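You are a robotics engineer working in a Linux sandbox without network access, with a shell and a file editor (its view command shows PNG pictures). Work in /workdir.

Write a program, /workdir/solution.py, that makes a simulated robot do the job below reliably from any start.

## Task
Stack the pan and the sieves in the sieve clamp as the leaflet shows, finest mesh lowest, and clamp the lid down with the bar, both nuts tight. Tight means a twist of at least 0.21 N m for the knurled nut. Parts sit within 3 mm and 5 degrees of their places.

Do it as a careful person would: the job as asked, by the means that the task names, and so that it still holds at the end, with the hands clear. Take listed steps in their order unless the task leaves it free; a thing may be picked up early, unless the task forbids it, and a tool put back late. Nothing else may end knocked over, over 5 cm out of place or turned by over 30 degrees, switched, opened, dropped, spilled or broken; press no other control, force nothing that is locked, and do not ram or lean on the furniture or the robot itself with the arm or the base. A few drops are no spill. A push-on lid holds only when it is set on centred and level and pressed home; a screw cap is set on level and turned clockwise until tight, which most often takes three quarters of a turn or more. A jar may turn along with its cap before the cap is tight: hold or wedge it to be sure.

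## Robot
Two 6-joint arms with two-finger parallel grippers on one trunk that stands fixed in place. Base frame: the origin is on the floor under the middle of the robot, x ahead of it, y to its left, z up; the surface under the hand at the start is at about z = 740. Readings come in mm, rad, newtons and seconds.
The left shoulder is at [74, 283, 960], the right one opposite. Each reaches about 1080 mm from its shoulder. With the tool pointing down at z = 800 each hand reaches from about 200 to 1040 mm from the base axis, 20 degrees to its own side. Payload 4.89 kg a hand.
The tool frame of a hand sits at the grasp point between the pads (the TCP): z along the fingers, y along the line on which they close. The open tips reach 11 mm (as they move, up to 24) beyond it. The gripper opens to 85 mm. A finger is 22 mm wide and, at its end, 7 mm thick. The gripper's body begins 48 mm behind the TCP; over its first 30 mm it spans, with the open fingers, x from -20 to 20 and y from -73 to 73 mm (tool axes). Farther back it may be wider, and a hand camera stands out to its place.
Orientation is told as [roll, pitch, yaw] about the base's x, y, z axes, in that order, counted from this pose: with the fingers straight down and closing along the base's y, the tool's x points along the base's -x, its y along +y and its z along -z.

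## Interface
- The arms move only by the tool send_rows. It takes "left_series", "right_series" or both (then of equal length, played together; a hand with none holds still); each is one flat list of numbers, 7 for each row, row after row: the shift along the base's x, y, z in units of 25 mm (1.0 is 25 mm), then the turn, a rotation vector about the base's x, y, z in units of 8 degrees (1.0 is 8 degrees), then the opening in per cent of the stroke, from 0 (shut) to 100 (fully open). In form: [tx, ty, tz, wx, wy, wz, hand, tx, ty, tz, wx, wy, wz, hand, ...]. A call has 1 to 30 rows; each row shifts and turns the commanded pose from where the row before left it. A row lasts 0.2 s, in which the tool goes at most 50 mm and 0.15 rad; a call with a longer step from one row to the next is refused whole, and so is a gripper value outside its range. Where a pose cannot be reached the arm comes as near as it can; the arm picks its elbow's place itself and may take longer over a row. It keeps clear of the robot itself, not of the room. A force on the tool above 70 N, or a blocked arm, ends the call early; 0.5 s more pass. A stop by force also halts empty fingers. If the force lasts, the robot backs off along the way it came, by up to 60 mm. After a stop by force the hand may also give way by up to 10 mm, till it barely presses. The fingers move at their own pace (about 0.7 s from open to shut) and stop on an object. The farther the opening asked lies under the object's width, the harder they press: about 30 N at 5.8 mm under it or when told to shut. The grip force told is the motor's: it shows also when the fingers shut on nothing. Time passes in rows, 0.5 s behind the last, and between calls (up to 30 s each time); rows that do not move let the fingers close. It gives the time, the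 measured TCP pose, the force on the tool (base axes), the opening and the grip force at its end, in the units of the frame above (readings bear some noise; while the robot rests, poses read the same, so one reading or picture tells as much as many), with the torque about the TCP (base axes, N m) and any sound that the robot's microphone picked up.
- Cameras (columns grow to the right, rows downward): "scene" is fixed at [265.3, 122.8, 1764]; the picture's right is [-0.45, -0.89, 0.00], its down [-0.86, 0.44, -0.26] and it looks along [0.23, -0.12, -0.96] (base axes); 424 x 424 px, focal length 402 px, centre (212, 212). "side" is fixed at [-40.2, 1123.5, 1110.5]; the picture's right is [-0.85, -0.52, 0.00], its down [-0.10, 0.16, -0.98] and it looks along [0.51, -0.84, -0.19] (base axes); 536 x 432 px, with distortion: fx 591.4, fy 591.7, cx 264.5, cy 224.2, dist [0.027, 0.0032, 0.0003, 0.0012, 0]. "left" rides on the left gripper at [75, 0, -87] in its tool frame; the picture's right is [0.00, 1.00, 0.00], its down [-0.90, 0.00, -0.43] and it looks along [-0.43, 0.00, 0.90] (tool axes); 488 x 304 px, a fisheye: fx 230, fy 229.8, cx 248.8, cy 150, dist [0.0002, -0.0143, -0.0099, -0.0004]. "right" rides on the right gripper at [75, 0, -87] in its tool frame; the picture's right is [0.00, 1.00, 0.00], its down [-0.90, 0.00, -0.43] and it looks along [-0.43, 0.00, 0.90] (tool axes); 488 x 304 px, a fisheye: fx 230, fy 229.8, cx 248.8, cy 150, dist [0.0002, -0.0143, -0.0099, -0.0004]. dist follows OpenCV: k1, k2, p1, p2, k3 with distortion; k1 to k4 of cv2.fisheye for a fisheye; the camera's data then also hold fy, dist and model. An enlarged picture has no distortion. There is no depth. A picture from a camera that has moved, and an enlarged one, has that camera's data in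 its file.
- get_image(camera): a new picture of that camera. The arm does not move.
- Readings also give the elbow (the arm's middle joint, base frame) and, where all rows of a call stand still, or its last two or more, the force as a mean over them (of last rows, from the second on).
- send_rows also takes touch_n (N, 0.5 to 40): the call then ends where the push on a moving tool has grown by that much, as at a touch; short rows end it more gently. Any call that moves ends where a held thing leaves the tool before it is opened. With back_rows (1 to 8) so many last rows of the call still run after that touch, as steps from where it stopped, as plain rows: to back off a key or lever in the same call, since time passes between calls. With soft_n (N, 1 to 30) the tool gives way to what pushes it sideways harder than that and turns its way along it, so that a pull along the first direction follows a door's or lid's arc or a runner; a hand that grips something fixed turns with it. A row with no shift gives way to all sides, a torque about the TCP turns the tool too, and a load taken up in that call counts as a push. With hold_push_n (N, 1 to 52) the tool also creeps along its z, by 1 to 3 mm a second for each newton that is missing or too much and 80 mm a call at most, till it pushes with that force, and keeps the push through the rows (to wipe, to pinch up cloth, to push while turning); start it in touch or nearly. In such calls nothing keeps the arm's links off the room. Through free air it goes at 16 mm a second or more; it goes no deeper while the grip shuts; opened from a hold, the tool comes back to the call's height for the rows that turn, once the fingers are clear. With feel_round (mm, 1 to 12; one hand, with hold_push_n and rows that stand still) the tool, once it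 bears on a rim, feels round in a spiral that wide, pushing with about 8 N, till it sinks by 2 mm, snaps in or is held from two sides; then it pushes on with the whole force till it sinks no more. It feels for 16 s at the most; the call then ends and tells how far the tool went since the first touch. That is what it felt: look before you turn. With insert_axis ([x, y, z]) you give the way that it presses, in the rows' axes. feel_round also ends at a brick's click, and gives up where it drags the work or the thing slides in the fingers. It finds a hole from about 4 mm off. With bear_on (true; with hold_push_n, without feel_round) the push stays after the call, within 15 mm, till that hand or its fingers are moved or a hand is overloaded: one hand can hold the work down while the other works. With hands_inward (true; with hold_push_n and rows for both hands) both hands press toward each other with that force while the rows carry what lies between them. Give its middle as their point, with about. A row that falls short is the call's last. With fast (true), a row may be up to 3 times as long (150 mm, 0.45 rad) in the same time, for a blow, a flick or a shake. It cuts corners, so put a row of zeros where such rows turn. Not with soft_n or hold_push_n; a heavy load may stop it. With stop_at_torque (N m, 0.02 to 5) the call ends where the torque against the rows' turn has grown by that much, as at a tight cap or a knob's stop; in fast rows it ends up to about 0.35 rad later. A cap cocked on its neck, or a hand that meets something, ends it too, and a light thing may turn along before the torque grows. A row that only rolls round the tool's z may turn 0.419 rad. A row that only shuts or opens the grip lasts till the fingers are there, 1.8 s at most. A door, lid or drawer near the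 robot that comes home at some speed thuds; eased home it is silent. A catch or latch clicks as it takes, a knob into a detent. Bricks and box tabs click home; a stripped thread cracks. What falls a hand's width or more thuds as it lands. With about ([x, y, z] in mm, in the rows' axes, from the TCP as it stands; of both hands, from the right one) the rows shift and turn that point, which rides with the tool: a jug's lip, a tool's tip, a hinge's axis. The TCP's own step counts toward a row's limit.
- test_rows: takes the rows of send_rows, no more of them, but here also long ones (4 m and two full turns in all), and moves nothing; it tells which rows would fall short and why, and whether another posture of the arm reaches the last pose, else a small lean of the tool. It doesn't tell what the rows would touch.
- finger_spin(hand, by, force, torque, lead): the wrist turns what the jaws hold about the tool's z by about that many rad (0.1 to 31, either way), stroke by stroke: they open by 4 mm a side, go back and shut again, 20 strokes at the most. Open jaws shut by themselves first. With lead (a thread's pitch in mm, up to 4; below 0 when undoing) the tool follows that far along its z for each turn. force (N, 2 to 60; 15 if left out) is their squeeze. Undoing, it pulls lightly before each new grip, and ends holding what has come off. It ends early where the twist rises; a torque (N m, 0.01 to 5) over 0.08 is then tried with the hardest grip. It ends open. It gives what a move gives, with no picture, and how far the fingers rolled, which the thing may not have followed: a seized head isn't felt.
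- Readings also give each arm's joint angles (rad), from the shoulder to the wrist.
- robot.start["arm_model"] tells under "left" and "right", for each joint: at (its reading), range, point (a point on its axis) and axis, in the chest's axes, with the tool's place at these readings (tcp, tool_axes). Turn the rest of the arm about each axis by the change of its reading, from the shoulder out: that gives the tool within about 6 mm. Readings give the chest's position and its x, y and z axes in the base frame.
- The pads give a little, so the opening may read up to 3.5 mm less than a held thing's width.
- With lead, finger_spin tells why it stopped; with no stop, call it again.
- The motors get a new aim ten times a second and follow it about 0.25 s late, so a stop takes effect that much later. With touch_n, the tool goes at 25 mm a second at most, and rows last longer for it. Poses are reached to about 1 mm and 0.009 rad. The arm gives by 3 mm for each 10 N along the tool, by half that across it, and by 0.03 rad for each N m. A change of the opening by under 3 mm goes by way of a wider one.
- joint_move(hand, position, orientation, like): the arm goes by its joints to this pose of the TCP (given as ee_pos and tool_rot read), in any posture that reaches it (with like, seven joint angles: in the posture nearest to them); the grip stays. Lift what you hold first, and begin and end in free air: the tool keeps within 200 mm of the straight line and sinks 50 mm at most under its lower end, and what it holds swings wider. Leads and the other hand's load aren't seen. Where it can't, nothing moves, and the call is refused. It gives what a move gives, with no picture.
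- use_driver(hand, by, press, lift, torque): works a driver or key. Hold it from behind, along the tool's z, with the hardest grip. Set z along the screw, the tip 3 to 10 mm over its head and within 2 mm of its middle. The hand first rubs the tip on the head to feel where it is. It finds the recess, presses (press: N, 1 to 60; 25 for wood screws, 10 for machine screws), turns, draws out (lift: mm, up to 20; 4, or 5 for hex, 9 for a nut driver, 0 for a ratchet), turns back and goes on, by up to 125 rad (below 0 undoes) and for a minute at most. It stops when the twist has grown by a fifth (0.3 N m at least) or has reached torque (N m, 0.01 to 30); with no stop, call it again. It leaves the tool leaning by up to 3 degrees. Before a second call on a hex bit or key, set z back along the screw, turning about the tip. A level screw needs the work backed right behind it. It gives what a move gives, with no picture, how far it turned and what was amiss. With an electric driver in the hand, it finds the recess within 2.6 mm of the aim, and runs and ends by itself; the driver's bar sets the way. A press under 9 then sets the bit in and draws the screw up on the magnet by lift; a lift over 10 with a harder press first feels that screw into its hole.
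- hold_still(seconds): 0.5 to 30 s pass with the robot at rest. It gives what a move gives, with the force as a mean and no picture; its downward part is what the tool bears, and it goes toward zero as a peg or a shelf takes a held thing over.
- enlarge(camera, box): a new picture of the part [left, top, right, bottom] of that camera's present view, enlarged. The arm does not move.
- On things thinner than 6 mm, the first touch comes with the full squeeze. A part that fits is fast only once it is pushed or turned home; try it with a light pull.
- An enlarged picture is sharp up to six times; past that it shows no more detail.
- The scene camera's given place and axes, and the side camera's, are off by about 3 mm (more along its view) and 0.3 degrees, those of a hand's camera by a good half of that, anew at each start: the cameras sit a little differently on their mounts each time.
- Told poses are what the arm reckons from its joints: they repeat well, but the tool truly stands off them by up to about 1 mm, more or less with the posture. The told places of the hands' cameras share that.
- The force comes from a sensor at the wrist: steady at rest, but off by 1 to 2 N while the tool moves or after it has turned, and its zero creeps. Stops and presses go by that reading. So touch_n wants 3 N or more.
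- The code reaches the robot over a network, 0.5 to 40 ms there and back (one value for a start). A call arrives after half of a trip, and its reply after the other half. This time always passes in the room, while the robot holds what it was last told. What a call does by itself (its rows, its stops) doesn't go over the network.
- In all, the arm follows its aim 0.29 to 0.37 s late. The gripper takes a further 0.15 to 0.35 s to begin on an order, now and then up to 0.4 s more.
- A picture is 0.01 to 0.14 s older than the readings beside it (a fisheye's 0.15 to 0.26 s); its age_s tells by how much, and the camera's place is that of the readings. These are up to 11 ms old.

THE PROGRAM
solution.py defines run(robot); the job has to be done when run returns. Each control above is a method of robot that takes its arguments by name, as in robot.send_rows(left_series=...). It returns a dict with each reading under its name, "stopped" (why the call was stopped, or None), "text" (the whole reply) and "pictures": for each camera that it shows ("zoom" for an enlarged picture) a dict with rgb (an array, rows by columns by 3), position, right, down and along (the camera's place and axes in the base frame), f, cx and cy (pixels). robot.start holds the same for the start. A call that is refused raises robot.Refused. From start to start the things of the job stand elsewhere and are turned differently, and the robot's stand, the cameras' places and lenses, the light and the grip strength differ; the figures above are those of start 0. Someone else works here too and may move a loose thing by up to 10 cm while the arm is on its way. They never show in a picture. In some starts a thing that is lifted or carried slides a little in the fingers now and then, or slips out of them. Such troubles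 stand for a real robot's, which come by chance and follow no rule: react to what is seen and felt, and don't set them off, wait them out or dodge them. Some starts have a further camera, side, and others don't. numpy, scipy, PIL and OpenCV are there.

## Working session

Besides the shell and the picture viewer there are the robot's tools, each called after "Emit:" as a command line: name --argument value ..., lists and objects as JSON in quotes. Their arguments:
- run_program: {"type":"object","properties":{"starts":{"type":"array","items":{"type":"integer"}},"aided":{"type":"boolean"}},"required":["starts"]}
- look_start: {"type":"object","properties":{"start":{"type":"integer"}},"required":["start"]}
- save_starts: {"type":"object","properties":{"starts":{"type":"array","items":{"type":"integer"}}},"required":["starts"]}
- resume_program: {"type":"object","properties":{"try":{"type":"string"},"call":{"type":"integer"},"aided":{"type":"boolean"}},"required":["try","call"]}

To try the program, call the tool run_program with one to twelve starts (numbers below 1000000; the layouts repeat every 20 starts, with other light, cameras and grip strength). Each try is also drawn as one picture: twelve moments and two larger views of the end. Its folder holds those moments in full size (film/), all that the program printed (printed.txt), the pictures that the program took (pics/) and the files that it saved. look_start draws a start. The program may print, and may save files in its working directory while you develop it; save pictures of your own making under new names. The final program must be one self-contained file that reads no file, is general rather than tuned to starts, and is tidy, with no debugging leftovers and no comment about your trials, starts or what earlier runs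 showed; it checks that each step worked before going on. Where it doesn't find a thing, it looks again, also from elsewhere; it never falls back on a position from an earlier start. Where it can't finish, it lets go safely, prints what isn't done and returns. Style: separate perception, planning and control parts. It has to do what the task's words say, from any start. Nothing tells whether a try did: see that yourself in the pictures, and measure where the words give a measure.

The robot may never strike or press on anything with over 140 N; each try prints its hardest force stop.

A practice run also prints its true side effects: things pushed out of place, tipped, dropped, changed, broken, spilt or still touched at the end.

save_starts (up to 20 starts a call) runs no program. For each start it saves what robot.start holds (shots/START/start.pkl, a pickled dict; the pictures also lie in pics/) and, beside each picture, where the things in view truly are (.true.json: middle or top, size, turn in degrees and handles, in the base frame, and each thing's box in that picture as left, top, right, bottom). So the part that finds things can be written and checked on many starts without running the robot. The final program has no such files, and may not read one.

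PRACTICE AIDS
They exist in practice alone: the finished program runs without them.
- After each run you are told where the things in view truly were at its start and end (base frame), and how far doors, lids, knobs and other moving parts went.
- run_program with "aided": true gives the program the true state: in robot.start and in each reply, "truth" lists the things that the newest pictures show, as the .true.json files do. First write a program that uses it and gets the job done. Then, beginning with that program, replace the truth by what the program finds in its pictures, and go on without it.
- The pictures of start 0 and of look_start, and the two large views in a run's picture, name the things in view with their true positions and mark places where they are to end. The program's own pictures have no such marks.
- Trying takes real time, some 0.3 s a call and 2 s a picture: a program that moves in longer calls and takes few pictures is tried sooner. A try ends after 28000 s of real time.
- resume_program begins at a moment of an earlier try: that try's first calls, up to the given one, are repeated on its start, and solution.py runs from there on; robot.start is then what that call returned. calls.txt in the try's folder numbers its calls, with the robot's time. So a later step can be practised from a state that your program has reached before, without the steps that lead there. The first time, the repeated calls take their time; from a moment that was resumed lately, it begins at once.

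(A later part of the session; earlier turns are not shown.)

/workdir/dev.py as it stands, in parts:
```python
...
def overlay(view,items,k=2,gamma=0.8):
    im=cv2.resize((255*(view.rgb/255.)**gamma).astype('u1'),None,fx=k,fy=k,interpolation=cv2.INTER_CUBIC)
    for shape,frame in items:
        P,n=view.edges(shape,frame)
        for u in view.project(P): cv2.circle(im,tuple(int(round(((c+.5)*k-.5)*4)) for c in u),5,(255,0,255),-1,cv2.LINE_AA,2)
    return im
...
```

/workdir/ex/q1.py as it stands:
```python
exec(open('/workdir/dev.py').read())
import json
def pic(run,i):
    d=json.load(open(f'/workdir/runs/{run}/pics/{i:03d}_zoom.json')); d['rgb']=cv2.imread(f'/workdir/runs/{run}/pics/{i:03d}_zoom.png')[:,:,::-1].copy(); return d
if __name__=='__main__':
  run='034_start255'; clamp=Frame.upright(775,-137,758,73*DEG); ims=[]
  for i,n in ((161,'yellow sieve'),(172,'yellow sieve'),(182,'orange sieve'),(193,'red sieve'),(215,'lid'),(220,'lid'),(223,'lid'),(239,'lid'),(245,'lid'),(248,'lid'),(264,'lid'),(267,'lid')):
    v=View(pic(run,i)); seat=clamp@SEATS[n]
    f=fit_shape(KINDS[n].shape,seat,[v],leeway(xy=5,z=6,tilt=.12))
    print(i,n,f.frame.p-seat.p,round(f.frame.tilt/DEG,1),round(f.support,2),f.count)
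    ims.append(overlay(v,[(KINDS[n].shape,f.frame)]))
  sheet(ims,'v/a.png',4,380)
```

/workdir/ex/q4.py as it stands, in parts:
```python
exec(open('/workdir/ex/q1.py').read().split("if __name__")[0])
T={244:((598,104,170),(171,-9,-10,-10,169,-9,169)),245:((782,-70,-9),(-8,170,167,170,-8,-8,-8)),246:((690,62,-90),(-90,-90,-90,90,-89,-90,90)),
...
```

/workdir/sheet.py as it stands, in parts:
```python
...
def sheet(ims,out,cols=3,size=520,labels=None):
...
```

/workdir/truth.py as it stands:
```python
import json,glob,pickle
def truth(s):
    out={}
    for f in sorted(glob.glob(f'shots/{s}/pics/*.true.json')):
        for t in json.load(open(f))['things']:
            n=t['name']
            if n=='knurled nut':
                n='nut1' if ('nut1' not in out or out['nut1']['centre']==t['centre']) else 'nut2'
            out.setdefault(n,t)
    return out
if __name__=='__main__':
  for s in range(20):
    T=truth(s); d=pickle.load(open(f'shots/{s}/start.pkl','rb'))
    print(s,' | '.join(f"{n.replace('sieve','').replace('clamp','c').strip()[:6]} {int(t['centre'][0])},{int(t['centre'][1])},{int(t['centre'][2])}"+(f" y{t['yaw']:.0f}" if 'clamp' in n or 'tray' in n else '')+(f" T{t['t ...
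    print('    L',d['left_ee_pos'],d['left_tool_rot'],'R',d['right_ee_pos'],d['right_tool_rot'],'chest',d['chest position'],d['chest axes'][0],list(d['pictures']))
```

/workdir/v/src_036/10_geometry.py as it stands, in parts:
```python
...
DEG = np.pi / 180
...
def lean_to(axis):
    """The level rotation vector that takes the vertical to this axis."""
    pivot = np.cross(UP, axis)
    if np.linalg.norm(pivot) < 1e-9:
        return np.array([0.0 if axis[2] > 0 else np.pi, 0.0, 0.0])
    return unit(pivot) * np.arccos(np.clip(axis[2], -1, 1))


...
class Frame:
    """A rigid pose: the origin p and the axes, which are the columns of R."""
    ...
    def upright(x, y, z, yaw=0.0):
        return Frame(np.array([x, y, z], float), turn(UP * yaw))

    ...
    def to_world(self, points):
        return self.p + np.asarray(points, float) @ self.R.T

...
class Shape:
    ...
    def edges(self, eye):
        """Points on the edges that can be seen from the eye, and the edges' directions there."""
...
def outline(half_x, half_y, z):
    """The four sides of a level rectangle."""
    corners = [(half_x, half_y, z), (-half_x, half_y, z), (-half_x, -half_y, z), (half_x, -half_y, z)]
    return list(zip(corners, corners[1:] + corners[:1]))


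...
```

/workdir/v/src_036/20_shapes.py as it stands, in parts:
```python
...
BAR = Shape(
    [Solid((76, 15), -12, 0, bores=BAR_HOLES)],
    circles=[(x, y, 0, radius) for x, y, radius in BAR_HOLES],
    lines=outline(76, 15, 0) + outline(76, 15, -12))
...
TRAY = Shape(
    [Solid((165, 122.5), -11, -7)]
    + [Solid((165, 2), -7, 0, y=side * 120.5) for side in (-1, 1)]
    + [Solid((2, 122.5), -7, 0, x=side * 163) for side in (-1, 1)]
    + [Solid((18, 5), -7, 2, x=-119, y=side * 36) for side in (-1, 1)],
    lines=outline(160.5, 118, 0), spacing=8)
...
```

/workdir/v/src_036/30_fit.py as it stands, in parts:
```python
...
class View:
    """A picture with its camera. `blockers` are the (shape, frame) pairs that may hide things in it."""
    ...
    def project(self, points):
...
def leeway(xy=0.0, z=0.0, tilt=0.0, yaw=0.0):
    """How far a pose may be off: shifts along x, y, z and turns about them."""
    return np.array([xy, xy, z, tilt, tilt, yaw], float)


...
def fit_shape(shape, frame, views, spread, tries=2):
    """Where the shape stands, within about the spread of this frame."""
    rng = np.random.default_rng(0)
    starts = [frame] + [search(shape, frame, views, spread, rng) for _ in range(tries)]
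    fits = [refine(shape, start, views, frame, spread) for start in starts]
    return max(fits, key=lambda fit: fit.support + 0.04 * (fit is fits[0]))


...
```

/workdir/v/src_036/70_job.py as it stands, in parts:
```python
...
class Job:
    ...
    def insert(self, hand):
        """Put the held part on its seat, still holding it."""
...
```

View /workdir/v/a.png

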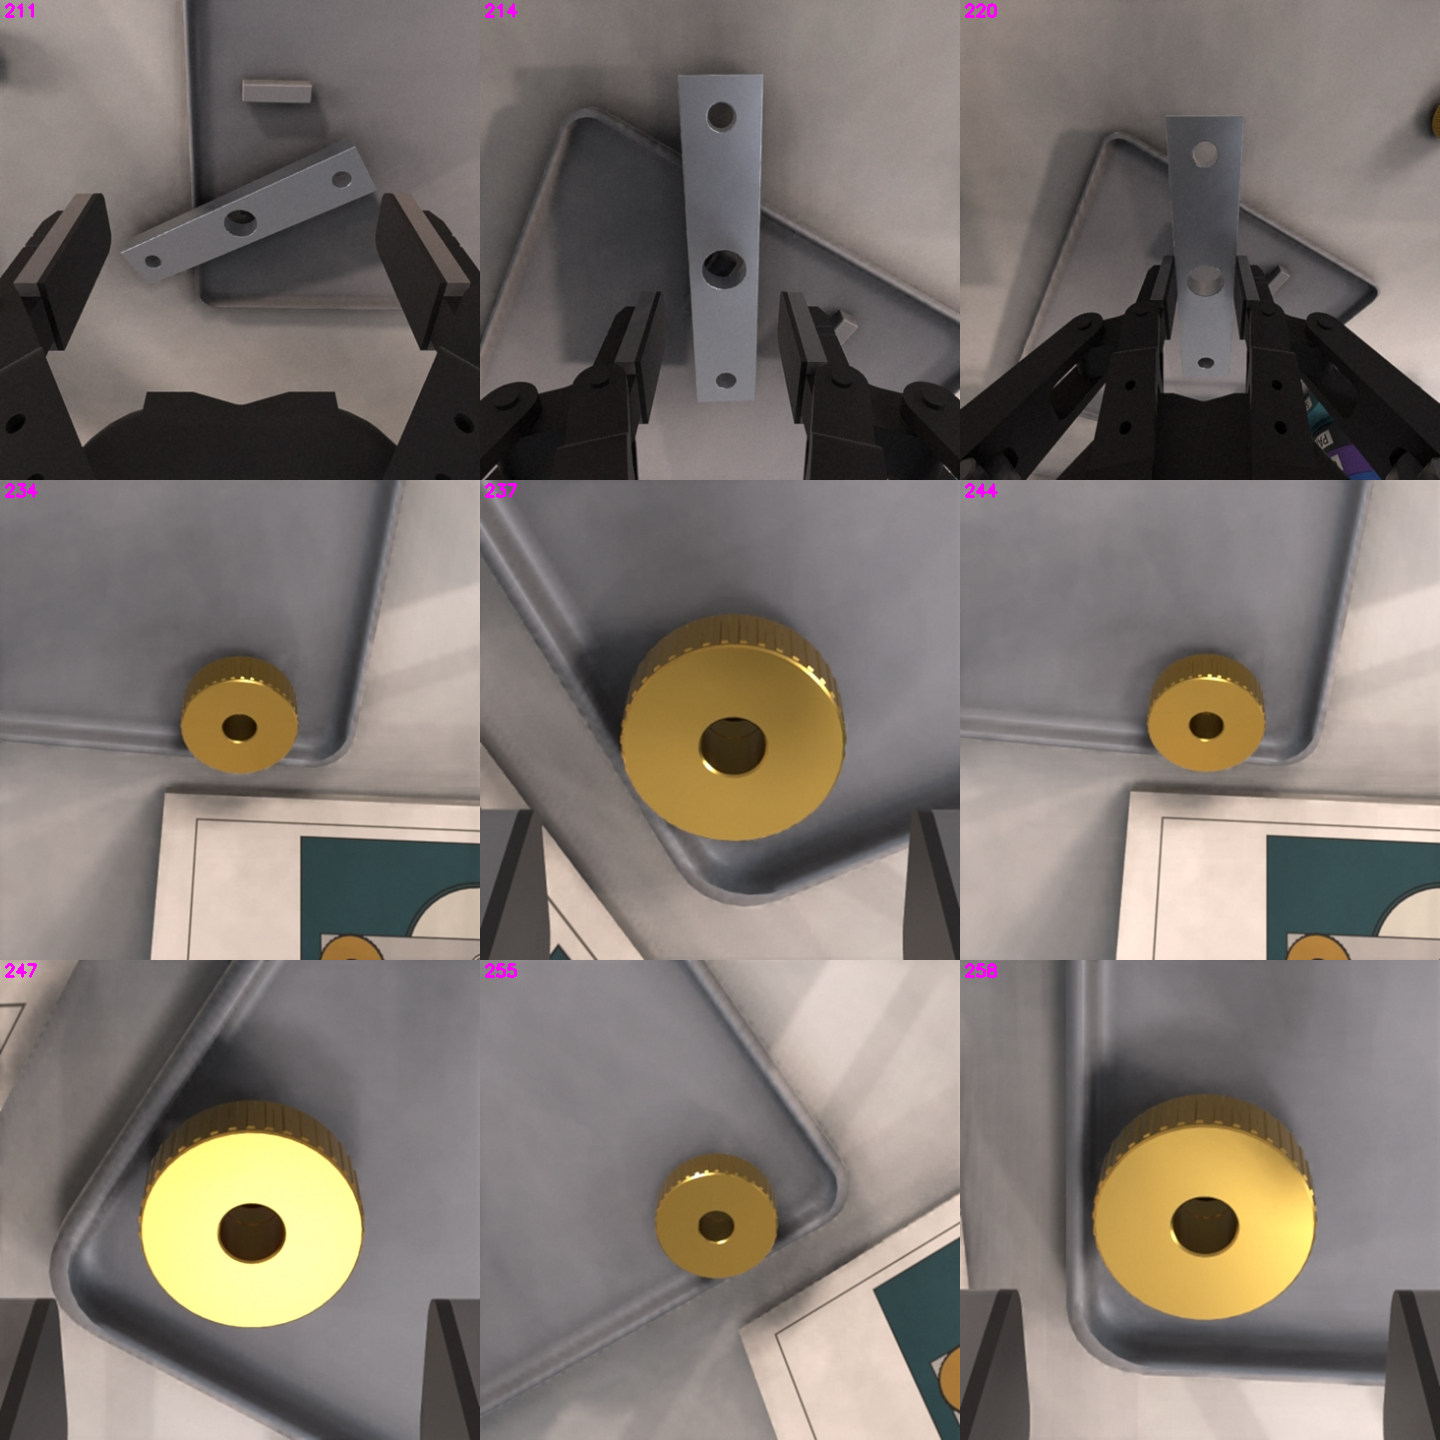

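```bash
cd /workdir; cat > ex/q6.py <<'E'
exec(open('/workdir/ex/q1.py').read().split("if __name__")[0])
run='037_start277'; ims=[]
for i in (211,214,220,234,244,255):
    v=View(pic(run,i)); t0=Frame.upright(642,-327,751,-93*DEG); t1=Frame.upright(641,-343,751,-91*DEG)
    im=overlay(v,[(TRAY,t0)])
    P,_=v.edges(TRAY,t1)
    for u in v.project(P): cv2.circle(im,tuple(int(c*2) for c in u),3,(0,255,0),-1)
    ims.append(im)
sheet(ims,'v/a.png',3,480)
E
python3 ex/q6.py; grep -A14 "pick bar" runs/035_start257/printed.txt | cut -c1-170
```

```text
pick bar real 746
    go 3 l [ 505.9 -293.3  853.7] yaw -92 tilt 0.3 F[0.2, -1.7, -1.1] w 36.4 t 441.5   err [ 0.2  0.1 -0.3]
    open 85.0 l [ 505.9 -293.3  853.6] yaw -92 tilt 0.3 F[0.2, -1.5, -0.8] w 85.1 t 443.2  
  fit#70 inspect BAR p[ 505.1 -358.4  762.2] d[1.8 5.  8.2] tilt 3.7 yaw 27.3 sup 0.94/232 1.4s
    open 40 l [ 505.9 -293.3  853.6] yaw -92 tilt 0.3 F[0.3, -1.8, -1.2] w 40.3 t 446.1  
    go 3 l [ 504.6 -359.9  823.1] yaw 27 tilt 1.7 F[-0.5, 2.6, 1.6] w 40.3 t 452.0   err [ 1.  -0.8 -0.3]
  fit#71 refit<hover BAR p[ 504.9 -357.   763.8] d[-0.2  1.4  1.5] tilt 2.8 yaw 28.0 sup 0.96/182 0.3s
    go 1 l [ 502.2 -357.7  815.4] yaw 28 tilt 2.7 F[-0.4, 2.7, 1.3] w 40.3 t 454.0   err [-0.5  0.4  0.5]
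    feel l [ 504.4 -358.   780. ] yaw 28 tilt 2.7 F[-0.3, 0.0, 0.5] w 40.3 t 456.6  
    open 0 l [ 504.3 -358.   780. ] yaw 28 tilt 2.7 F[-0.6, 0.0, 0.3] w 30.0 t 457.9  
    go 1 l [ 504.5 -357.6  824.7] yaw 28 tilt 2.7 F[0.1, -0.4, -1.5] w 30.0 t 460.2   err [ 0.2  0.4 -0.3]
  fit#72 measure_hold<g BAR p[  0.2  -0.  -16.6] d[ 0.2 -0.  -0.4] tilt 0.3 yaw 0.1 sup 0.98/162 0.3s
  hold [  0.2  -0.  -16.6] tilt 0.0 yaw 0.1
insert left real 765
    go 3 l [658.5 -49.  988.2] yaw 13 tilt 0.3 F[0.0, -0.7, -1.5] w 30.0 t 465.4   err [ 0.5 -0.1 -0.4]
```

View /workdir/v/a.png

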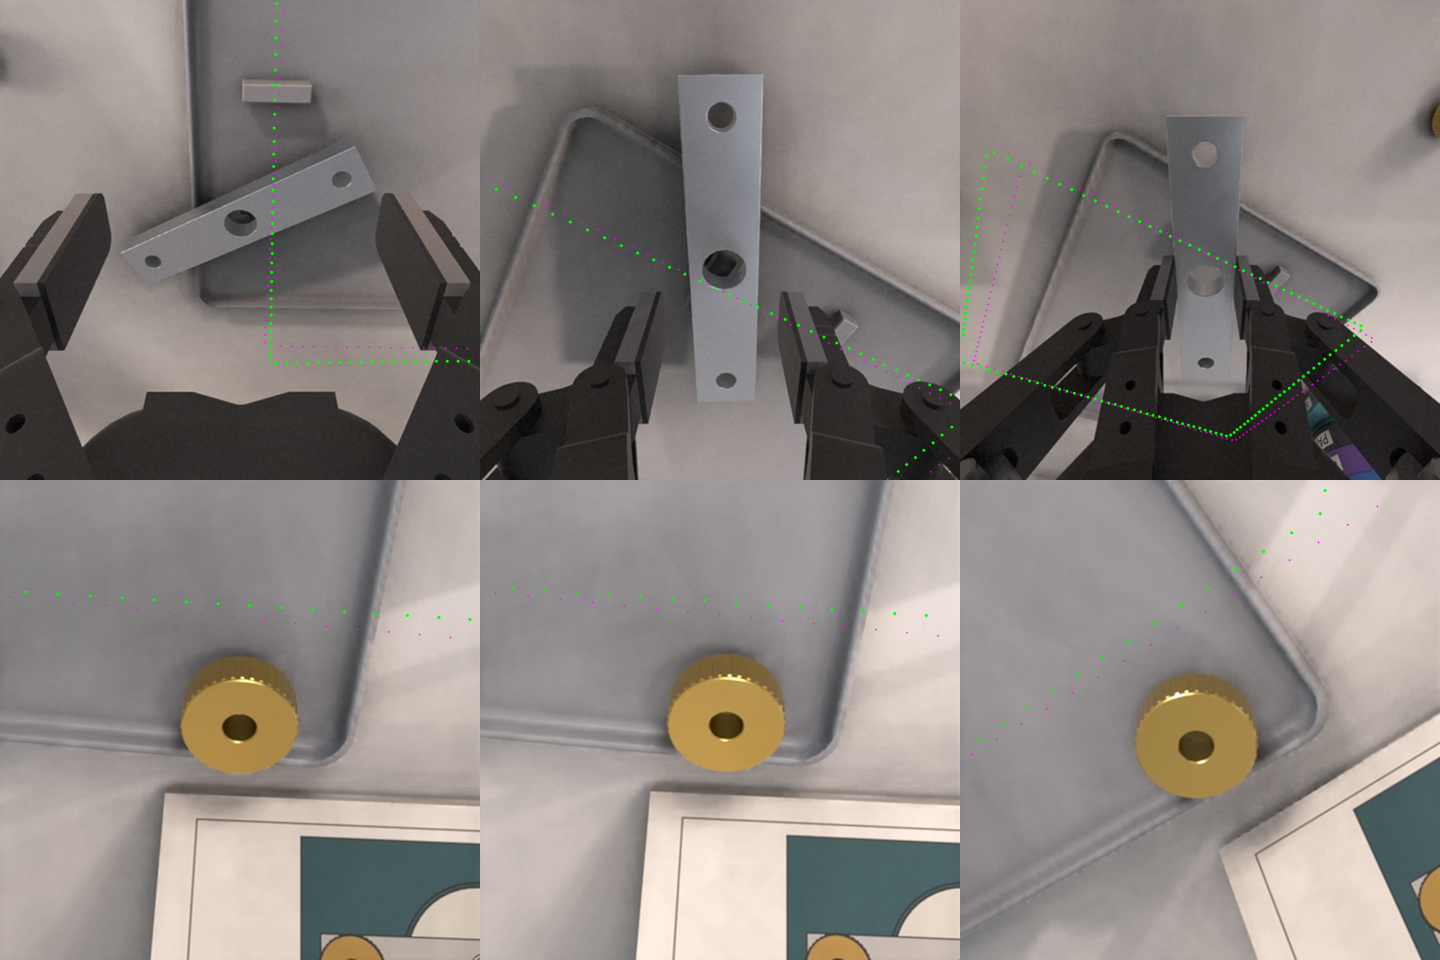

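```bash
cd /workdir; cat > ex/q6.py <<'E'
exec(open('/workdir/ex/q1.py').read().split("if __name__")[0])
run='037_start277'; ims=[]
for i in (211,214,220,222,234,255):
    v=View(pic(run,i)); t0=Frame.upright(642,-327,751,-3*DEG); t1=Frame.upright(641,-343,751,-1*DEG)
    im=overlay(v,[(TRAY,t0)])
    P,_=v.edges(TRAY,t1)
    for u in v.project(P): cv2.circle(im,tuple(int(c*2) for c in u),3,(0,255,0),-1)
    for s in (-1,1):
        for a,b in outline(18,5,2):
            uv=v.project(t0.to_world(np.array([a,b])+[-119,36*s,0]))*2; cv2.line(im,*[tuple(map(int,u)) for u in uv],(0,255,255),2)
    ims.append(im)
    if i in (211,214):
        f=fit_shape(BAR,Frame.upright(505,-357,764,28*DEG),[v],leeway(xy=5,z=5,tilt=.15,yaw=.03)); print(i,f.frame.p,lean_to(f.frame.axis)/DEG,f.support)
sheet(ims,'v/a.png',3,480)
E
python3 ex/q6.py; sed -n '183,200p' runs/037_start277/calls.txt | tr '\n' ';'; grep -n "tray" -i shots/17/pics/*scene.true.json | head -3; python3 -c "
import sys; sys.path.insert(0,'/workdir')
from truth import truth
print([t for t in truth(17).values()] if isinstance(truth(17),dict) else truth(17))" | cut -c1-1500
```

```text
211 [ 503.66 -358.57  762.6 ] [-1.94 -2.78  0.  ] 0.9353448275862069
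214 [ 505.09 -357.28  764.22] [-2.27 -4.02  0.  ] 0.945054945054945
183 409.6 s send_rows;184 410.9 s send_rows;185 413.2 s send_rows;186 413.3 s enlarge;187 418.3 s send_rows;188 418.3 s enlarge;189 420.4 s send_rows;190 420.4 s enlarge;191 423.2 s send_rows;192 425.7 s send_rows;193 427.4 s send_rows;194 429.1 s send_rows;195 431.4 s send_rows;196 431.4 s enlarge;197 438.9 s send_rows;198 443.7 s send_rows;199 443.7 s enlarge;200 448.7 s send_rows;1:{"time_s": 0.0, "things": [{"name": "sieve clamp", "centre": [665.0, -80.0, 843.0], "size": [170.0, 116.0, 206.0], "yaw": 13.0, "tilt": 0, "foot_top_z": [740.0, 946.0], "box": [199, 127, 247, 216]}, {"name": "sieve pan", "centre": [471.0, -122.0, 754.0], "size": [76.0, 76.0, 28.0], "yaw": -75.0, "tilt": 0, "foot_top_z": [740.0, 768.0], "box": [202, 239, 232, 271]}, {"name": "purple sieve", "centre": [735.0, 199.0, 758.0], "size": [76.0, 76.0, 28.0], "yaw": -67.0, "tilt": 0, "foot_top_z": [744.0, 772.0], "box": [117, 115, 146, 144]}, {"name": "blue sieve", "centre": [479.0, 21.0, 754.0], "size": [76.0, 76.0, 28.0], "yaw": -85.0, "tilt": 0, "foot_top_z": [740.0, 768.0], "box": [149, 221, 179, 252]}, {"name": "green sieve", "centre": [759.0, -411.0, 758.0], "size": [76.0, 76.0, 28.0], "yaw": 29.0, "tilt": 0, "foot_top_z": [744.0, 772.0], "box": [340, 169, 371, 199]}, {"name": "yellow sieve", "centre": [727.0, 71.0, 756.0], "size": [76.0, 76.0, 28.0], "yaw": 32.0, "tilt": 4, "foot_top_z": [738.0, 774.0], "box": [161, 131, 190, 160]}, {"name": "orange sieve", "centre": [740.0, 308.0, 758.0], "size": [76.0, 76.0, 28.0], "yaw": -176.0, "tilt": 0, "foot_top_z": [744.0, 772.0], "box": [89, 103, 109, 131]}, {"name": "red sieve", "centre": [520.0, 174.0, 758.0], "size": [76.0, 76.0, 28.0], "yaw": -90.0, "tilt": 0, "foot_top_z": [744.0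, 772.0], "box": [97, 189, 128, 220]}, {"name": "sieve lid", "centre": [527.0, 279.0, 761.0], "size": [76.0, 76.0, 34.0], "yaw": 135.0, "tilt": 0, "foot_top_z": [744.0, 778.0], "box": [62, 178, 91, 206]}, {"name": "clamp bar", "centre": [505.0, -357.0, 759.0], "size": [152.0, 30.0, 12.0], "yaw": 28.0, "tilt": 3, "foot_top_z": [749.0, 769.0], "box": [307, 273, 325, 301]}, {"name": "knurled nut", "centre": [792.0, -245.0, 752.0], "size": [30.0, 30.0, 17.0], "yaw": 85.0, "tilt": 0, "foot_top_z": [744.0, 761.0], "box": [290, 151, 302, 160]}, {"name": "knurled nut", "centre": [367.0, -259.0, 748.0], "size": [30.0, 30.0, 17.0], "yaw": -89.0, "tilt": 0, "foot_top_z": [740.0, 757.0], "box": [252, 305, 264, 318]}, {"name": "sieve tray", "centre": [628.0, 230.0, 745.0], "size": [245.0, 330.0, 11.0], "yaw": -90.0, "tilt": 0, "foot_top_z": [740.0, 751.0], "box": [43, 100, 170, 233]}, {"name": "sieve clamp tray", "centre": [642.0, -327.0, 746.0], "size": [245.0, 330.0, 13.0], "yaw": -93.0, "tilt": 0, "foot_top_z": [740.0, 753.0], "box": [247, 148, 374, 292]}]}
[{'name': 'sieve clamp', 'centre': [665.0, -80.0, 843.0], 'size': [170.0, 116.0, 206.0], 'yaw': 13.0, 'tilt': 0, 'foot_top_z': [740.0, 946.0], 'box': [47, 117, 161, 241]}, {'name': 'sieve pan', 'centre': [471.0, -122.0, 754.0], 'size': [76.0, 76.0, 28.0], 'yaw': -75.0, 'tilt': 0, 'foot_top_z': [740.0, 768.0], 'box': [67, 48, 110, 97]}, {'name': 'purple sieve', 'centre': [735.0, 199.0, 758.0], 'size': [76.0, 76.0, 28.0], 'yaw': -67.0, 'tilt': 0, 'foot_top_z': [744.0, 772.0], 'box': [238, 179, 278, 217]}, {'name': 'blue sieve', 'centre': [479.0, 21.0, 754.0], 'size': [76.0, 76.0, 28.0], 'yaw': -85.0, 'tilt': 0, 'foot_top_z': [740.0, 768.0], 'box': [127, 42, 178, 93]}, {'name': 'green sieve', 'centre': [759.0, -411.0, 758.0], 'size':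 [76.0, 76.0, 28.0], 'yaw': 29.0, 'tilt': 0, 'foot_top_z': [744.0, 772.0], 'box': [33, 177, 56, 206]}, {'name': 'yellow sieve', 'centre': [727.0, 71.0, 756.0], 'size': [76.0, 76.0, 28.0], 'yaw': 32.0, 'tilt': 4, 'foot_top_z': [738.0, 774.0], 'box': [175, 175, 215, 213]}, {'name': 'orange sieve', 'centre': [740.0, 308.0, 758.0], 'size': [76.0, 76.0, 28.0], 'yaw': -176.0, 'tilt': 0, 'foot_top_z': [744.0, 772.0], 'box': [292, 181, 326, 218]}, {'name': 'red sieve', 'centre': [520.0, 174.0, 758.0], 'size': [76.0, 76.0, 28.0], 'yaw': -90.0, 'tilt': 0, 'foot_top_z': [744.0, 772.0], 'box': [219, 64, 270, 113]}, {'name': 'sieve lid', 'centre': [527.0, 279.0, 761.0], 'size': [76.0, 76.0, 34.0], 'yaw': 135.0, 'tilt': 0, 'foot_top_z': [744.0, 778.0], 'box': [285
```

View /workdir/v/a.png

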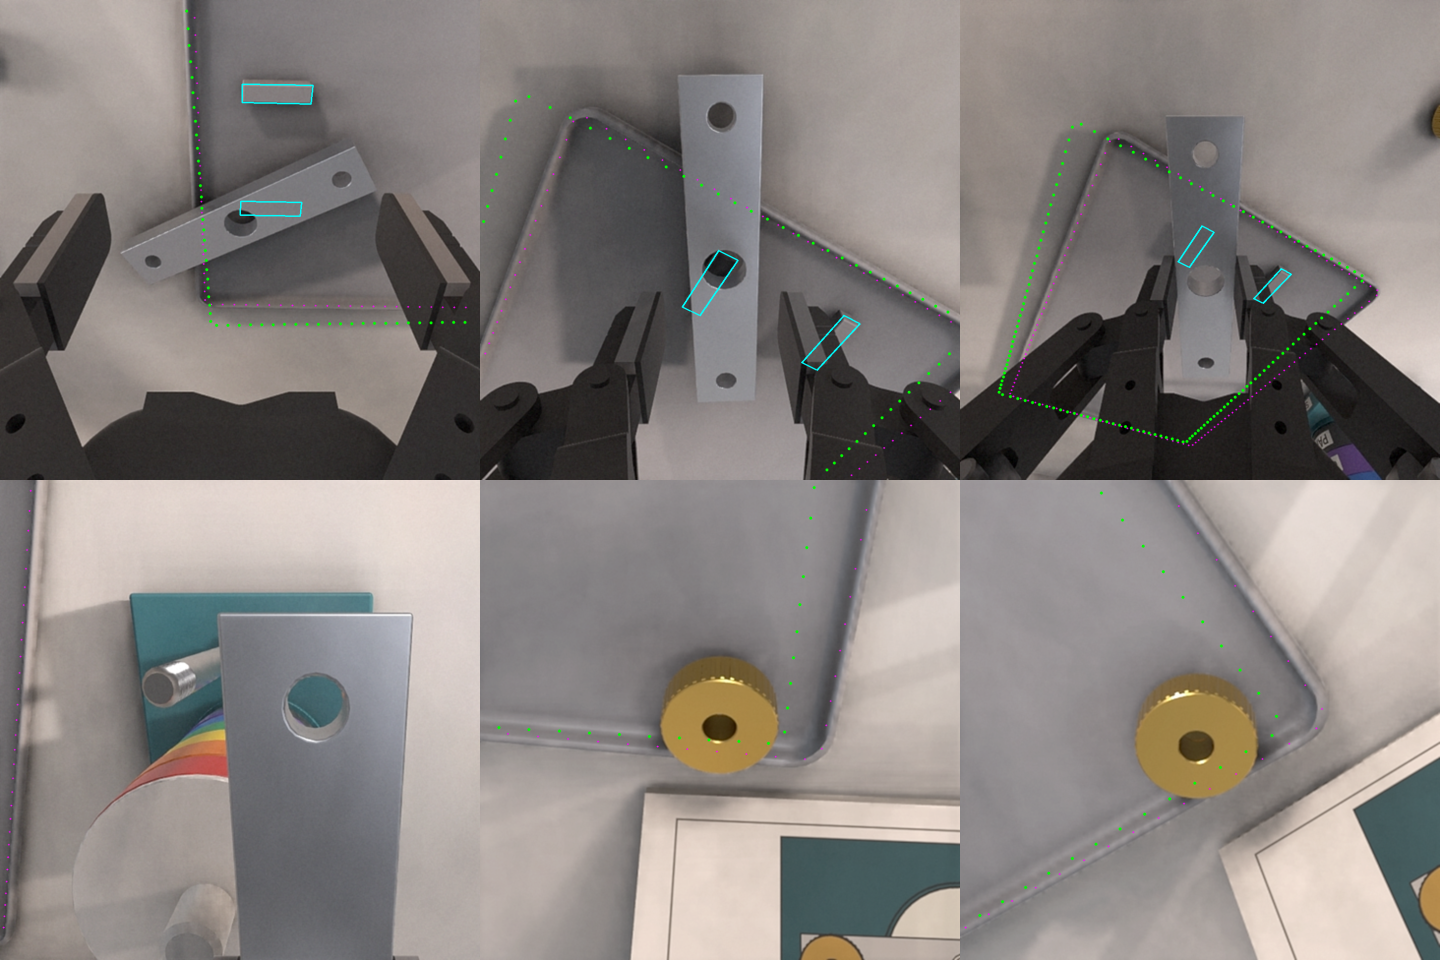

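```bash
cd /workdir && cmp solution.py v/solution_037.py && echo same && wc -l solution.py && python3 -m py_compile solution.py && echo compiles && grep -nE "open\(|pickle|truth|imwrite|imread|np\.save|np\.load|os\.|TODO|debug|start [0-9]|run 0|trial" solution.py; grep -n "^import\|^from" solution.py; grep -n "print(" solution.py; ls
```

```text
same
1798 solution.py
compiles
1109:    trial, least = copy.copy(bench), min(gap(0) - 0.5, 3)
1114:                trial.frames = {**bench.frames, name: frame.shifted(shift)}
1115:                grasps = [grasp[0] for other in arms if (grasp := best_grasp(trial, other, name))]
9:import copy
10:import itertools
11:from dataclasses import dataclass, field, replace
13:import cv2
14:import numpy as np
15:from scipy.optimize import linear_sum_assignment
16:from scipy.spatial.transform import Rotation
1770:                print(f"{name}: {setback}")
1798:        print("Not done: " + "; ".join(job.undone()) if job.undone() else "Done.")
__pycache__
build.sh
dev.py
ex
pics
runs
sheet.py
shots
solution.py
src
start0
truth.py
v
```

```bash
cd /workdir && grep -n "#" solution.py | head -200
```

```text
18:# ======================================================================================
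19:# Geometry (mm and rad throughout)
20:# ======================================================================================
170:    circles: list = ()     # (x, y, z, radius), level
171:    lines: list = ()       # (from, to)
172:    walls: list = ()       # (x, y, z0, z1, radius): upright cylinders, seen by their outlines
217:# ======================================================================================
218:# The things of the job. A thing's frame lies in the middle of its top face.
219:# ======================================================================================
264:# The leaflet's frame lies in its sheet, in the middle of the lower edge, with x up the sheet.
278:    height: float                # of the frame over the thing's underside
279:    radius: float                # of a sphere that holds the thing
280:    patches: np.ndarray          # points on its surface at which its colour is read
281:    period: float = 0.0          # of its look as it is turned; 0 if it is round
282:    width: float = 0.0           # between the pads
283:    opening: float = 0.0         # of the fingers round it
284:    grip_depths: tuple = ()      # of the fingertips under the frame, the best first
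285:    tilt_noise: float = 0.0      # a measured tilt under this counts as none
286:    least_support: float = 0.55  # of a fit in the scene camera's pictures
287:    toppled: tuple = ()          # (tilt, height of the frame) of the other ways in which it can lie
313:# Hue in degrees (None for grey) and log brightness, both against the table.
319:# Where the parts sit over the clamp's plate. A nut's seat is on the rod's tip, before it is turned.
326:LABEL_SPAN = 52 * DEG   # a sieve has two labels, on its +y and its -y side
328:# ======================================================================================
329:# The gripper. Its frame lies at the TCP, with z back along the fingers and the camera at -x.
330:# ======================================================================================
358:# ======================================================================================
359:# Perception: fitting shapes to pictures
360:# ======================================================================================
445:    support: float   # the share of the visible edge points at which the pictures have an edge
446:    count: int       # how many edge points were visible
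578:    if kind is BAR_KIND:    # its sides look like its top, so a tilt is believed only if it is plain
592:# ======================================================================================
593:# Perception: finding the things on the table
594:# ======================================================================================
712:        later = 0.001 * np.arange(len(wanted))[:, None]     # of two alike, the one needed first is left missing
745:# ======================================================================================
746:# Planning
747:# ======================================================================================
749:LOWEST_SEATED, HIGHEST_SEATED = -5.0, 2.5   # how far over its seat a part that has gone home may be measured
758:        self.frames = {}    # the loose things whose places are known
759:        self.surveyed = {}  # those known only from the scene camera, as it saw them
760:        self.stacked = []   # the parts that are in the clamp
761:        self.setbacks = 0   # in the step that is under way
775:        self.frames = {other: place for other, place in self.frames.items()     # no thing is known by two names
828:                 (Solid((168, 600), 0, 800), Frame.upright(0, 0, 0), 2),    # the robot's stand
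897:        self.neighbour = []     # the other arm at rest, as obstacles
937:        upper_arm[:, 3] += (20, 20, 80, 80)     # the robot keeps its elbows well apart
1019:APPROACH = 45.0         # the height of the straight way in to a grasp or down to the table
1020:DRAG_OVERLAP = 10.0     # by which the fingers are narrower than a part that they press on
1032:    if np.cos(lean) < 0:    # it lies on its top, and only a corner of each pad gets down beside it
1150:             if abs(hold.tilt - tilt) < STEEPEST_RELEASE and abs(wrap(tilt, np.pi / 2)) < DEG]   # not on a slant
1161:# ======================================================================================
1162:# Control: one hand
1163:# ======================================================================================
1173:    STROKE = 1.2    # of one slow turn of a nut
1184:        self.load = None    # the name of the held part
1185:        self.hold = None    # its frame in the hand
1186:        self.mishaps = 0    # the setbacks that it has had since a part was last taken up
1329:# ======================================================================================
1330:# Control: the job
1331:# ======================================================================================
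1334:TIGHT_TORQUE = 0.22     # N m that a nut must take
1335:FULL_TORQUE = 0.4       # N m that it is given, unless the fingers slip before
1348:        self.overview = []          # the scene camera's latest views
1349:        self.doubted = {"clamp"}    # things that are to be looked for anew
1350:        self.misleading = []        # places at which the scene camera showed what was not there
1354:    # ---- Moving about ----
1367:    # ---- Finding things ----
1473:    # ---- Picking up and setting down ----
1573:    # ---- Putting parts into the clamp ----
1614:        if shape is SIEVE:   # the play is used to keep the stack on the clamp's axis
1623:        if name == "bar":   # it would hide the rods from the camera
1697:    # ---- The nuts ----
1748:    # ---- The whole ----
```

```bash
cd /workdir && sed -n 1,17p solution.py && sed -n 255,327p solution.py && sed -n 1745,1798p solution.py
```

```text
"""Stack the pan, the sieves and the lid in the sieve clamp, and clamp them down with the bar and both nuts.

Perception fits edge models of the things to the pictures: the scene camera's to find them, a hand
camera's to measure them before each grasp, in the hand and over their seats. Planning chooses grasps
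and ways that keep clear of all that is known. Control moves the arms, checks each step by sight or
by feel, and repeats it after a setback.
"""

import copy
import itertools
from dataclasses import dataclass, field, replace

import cv2
import numpy as np
from scipy.optimize import linear_sum_assignment
from scipy.spatial.transform import Rotation

ROD_TIP_IN_BAR = replace(ROD_TIP, circles=[*ROD_TIP.circles, (0, 0, -14, 5.25)])
TRAY = Shape(
    [Solid((165, 122.5), -11, -7)]
    + [Solid((165, 2), -7, 0, y=side * 120.5) for side in (-1, 1)]
    + [Solid((2, 122.5), -7, 0, x=side * 163) for side in (-1, 1)]
    + [Solid((18, 5), -7, 2, x=-119, y=side * 36) for side in (-1, 1)],
    lines=outline(160.5, 118, 0), spacing=8)
TABLE = Shape([], lines=outline(*TABLE_HALF), spacing=4)

# The leaflet's frame lies in its sheet, in the middle of the lower edge, with x up the sheet.
LEAFLET_LEAN = turn([0, -60 * DEG, 0])
LEAFLET = Shape(
    [Solid((150, 210), -3, 0, x=150)],
    lines=[((x, -210, 0), (x, 210, 0)) for x in (0, 95, 182, 269, 300)]
    + [((0, y, 0), (300, y, 0)) for y in (-210, 210)]
    + [((95, y, 0), (269, y, 0)) for y in (-121, -40, 40, 121)], spacing=10)
LEAFLET_BULK = Solid((150, 210), -70, 0, x=150)


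@dataclass(eq=False)
class Kind:
    """What is alike for things of one shape."""
    shape: Shape
    height: float                # of the frame over the thing's underside
    radius: float                # of a sphere that holds the thing
    patches: np.ndarray          # points on its surface at which its colour is read
    period: float = 0.0          # of its look as it is turned; 0 if it is round
    width: float = 0.0           # between the pads
    opening: float = 0.0         # of the fingers round it
    grip_depths: tuple = ()      # of the fingertips under the frame, the best first
    tilt_noise: float = 0.0      # a measured tilt under this counts as none
    least_support: float = 0.55  # of a fit in the scene camera's pictures
    toppled: tuple = ()          # (tilt, height of the frame) of the other ways in which it can lie

    @property
    def rests(self):
        return ((0.0, self.height), *self.toppled)


TOPPLED_TILT = 30 * DEG
SIEVE_KIND = Kind(SIEVE, 28, 46, ring(36.5, 0, 48), width=76, opening=85, grip_depths=(19, 13),
                  tilt_noise=1.5 * DEG, toppled=((17 * DEG, 36), (34 * DEG, 42), (90 * DEG, 38), (180 * DEG, 0)))
LID_KIND = Kind(LID, 9, 44, ring(34, 0, 24), width=16, opening=36, grip_depths=(-4,), tilt_noise=2.5 * DEG)
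BAR_KIND = Kind(BAR, 12, 80, np.array([(x, y, 0) for x in (-45, -30, 30, 45) for y in (-7, 0, 7)]),
                period=np.pi, width=30, opening=40, grip_depths=(10, 7), tilt_noise=0.7 * DEG)
NUT_KIND = Kind(NUT, 17, 24, ring(10, 0, 16), width=30, opening=40, grip_depths=(13, 8),
                tilt_noise=4 * DEG, toppled=((45 * DEG, 18.4), (90 * DEG, 15), (180 * DEG, 0)))
CLAMP_KIND = Kind(CLAMP, PLATE_HEIGHT, 110, ring(1, 0, 24) * [78, 52, 0], period=np.pi, least_support=0.42)
TRAY_KIND = Kind(TRAY, 11, 210, np.array([(x, y, -7) for x in range(-140, 141, 40) for y in (-100, 0, 100)]),
                 period=np.pi)

SIEVES = ("pan", "purple sieve", "blue sieve", "green sieve", "yellow sieve", "orange sieve", "red sieve")
NUTS = ("first nut", "second nut")
TRAYS = ("first tray", "second tray")
PARTS = (*SIEVES, "lid", "bar", *NUTS)
KINDS = {"clamp": CLAMP_KIND, **dict.fromkeys(SIEVES, SIEVE_KIND), "lid": LID_KIND, "bar": BAR_KIND,
         **dict.fromkeys(NUTS, NUT_KIND), **dict.fromkeys(TRAYS, TRAY_KIND)}

# Hue in degrees (None for grey) and log brightness, both against the table.
COLOURS = {"pan": (None, -0.9), "purple sieve": (-65, -0.55), "blue sieve": (-113, -0.55),
           "green sieve": (171, -0.55), "yellow sieve": (81, -0.3), "orange sieve": (57, -0.45),
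           "red sieve": (31, -0.6), "lid": (None, 0.1), "bar": (None, -0.05), "clamp": (-140, -0.65),
           **dict.fromkeys(NUTS, (76, -0.5)), **dict.fromkeys(TRAYS, (None, -0.33))}

# Where the parts sit over the clamp's plate. A nut's seat is on the rod's tip, before it is turned.
NEST_DEPTH, NEST_PLAY = 6.0, 0.4
BAR_TOP = 175.0
NUT_TRAVEL = 7.3
SEATS = {**{name: Frame.upright(0, 0, 28 + 22 * level) for level, name in enumerate(SIEVES)},
         "lid": Frame.upright(0, 0, BAR_TOP - 12), "bar": Frame.upright(0, 0, BAR_TOP),
         **{name: Frame.upright(side * ROD_X, 0, BAR_TOP + 17 + NUT_TRAVEL) for name, side in zip(NUTS, (1, -1))}}
LABEL_SPAN = 52 * DEG   # a sieve has two labels, on its +y and its -y side

            raise Setback(f"the {name} is not tight on the bar")
        self.tight.add(name)

    # ---- The whole ----

    def back_off(self):
        """After a setback, get the hands free of whatever they touch."""
        for hand in self.hands:
            if not hand.is_at(hand.rest):
                hand.mishaps += 1
                if not hand.load and hand.opening < hand.width - 3:
                    hand.set_opening(min(hand.width + 10, FULL_OPENING))
                hand.go(hand.pose.shifted(UP * 25), stride=12)
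        self.doubted.update(name for name in self.missing() if name in PARTS)

    def persist(self, step, name):
        """Do a step, and do it again after a setback. Returns whether it worked in the end."""
        for attempt in range(ATTEMPTS):
            self.bench.setbacks = attempt
            try:
                if attempt:
                    self.back_off()
                step(name)
                return True
            except (Setback, self.robot.Refused) as setback:
                print(f"{name}: {setback}")
        return False

    def work(self):
        """Stack the parts in their order and, if they are all in, tighten the nuts by turns."""
        if all(self.persist(self.stack_up_to, name) for name in PARTS):
            for name in NUTS[::-1] * 2:
                self.persist(self.tighten, name)

    def leave(self, side):
        """Set down what a hand still holds, and take it away from the work."""
        hand = next(hand for hand in self.hands if hand.side == side)
        if hand.load:
            self.set_aside(hand)
        self.park(hand)

    def undone(self):
        return ([f"the {name} is not in the clamp" for name in PARTS if name not in self.bench.stacked]
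                + [f"the {name} is not tight" for name in NUTS if name not in self.tight])


def run(robot):
    job = Job(robot)
    try:
        job.work()
    finally:
        for hand in job.hands:
            job.persist(job.leave, hand.side)
        print("Not done: " + "; ".join(job.undone()) if job.undone() else "Done.")
```

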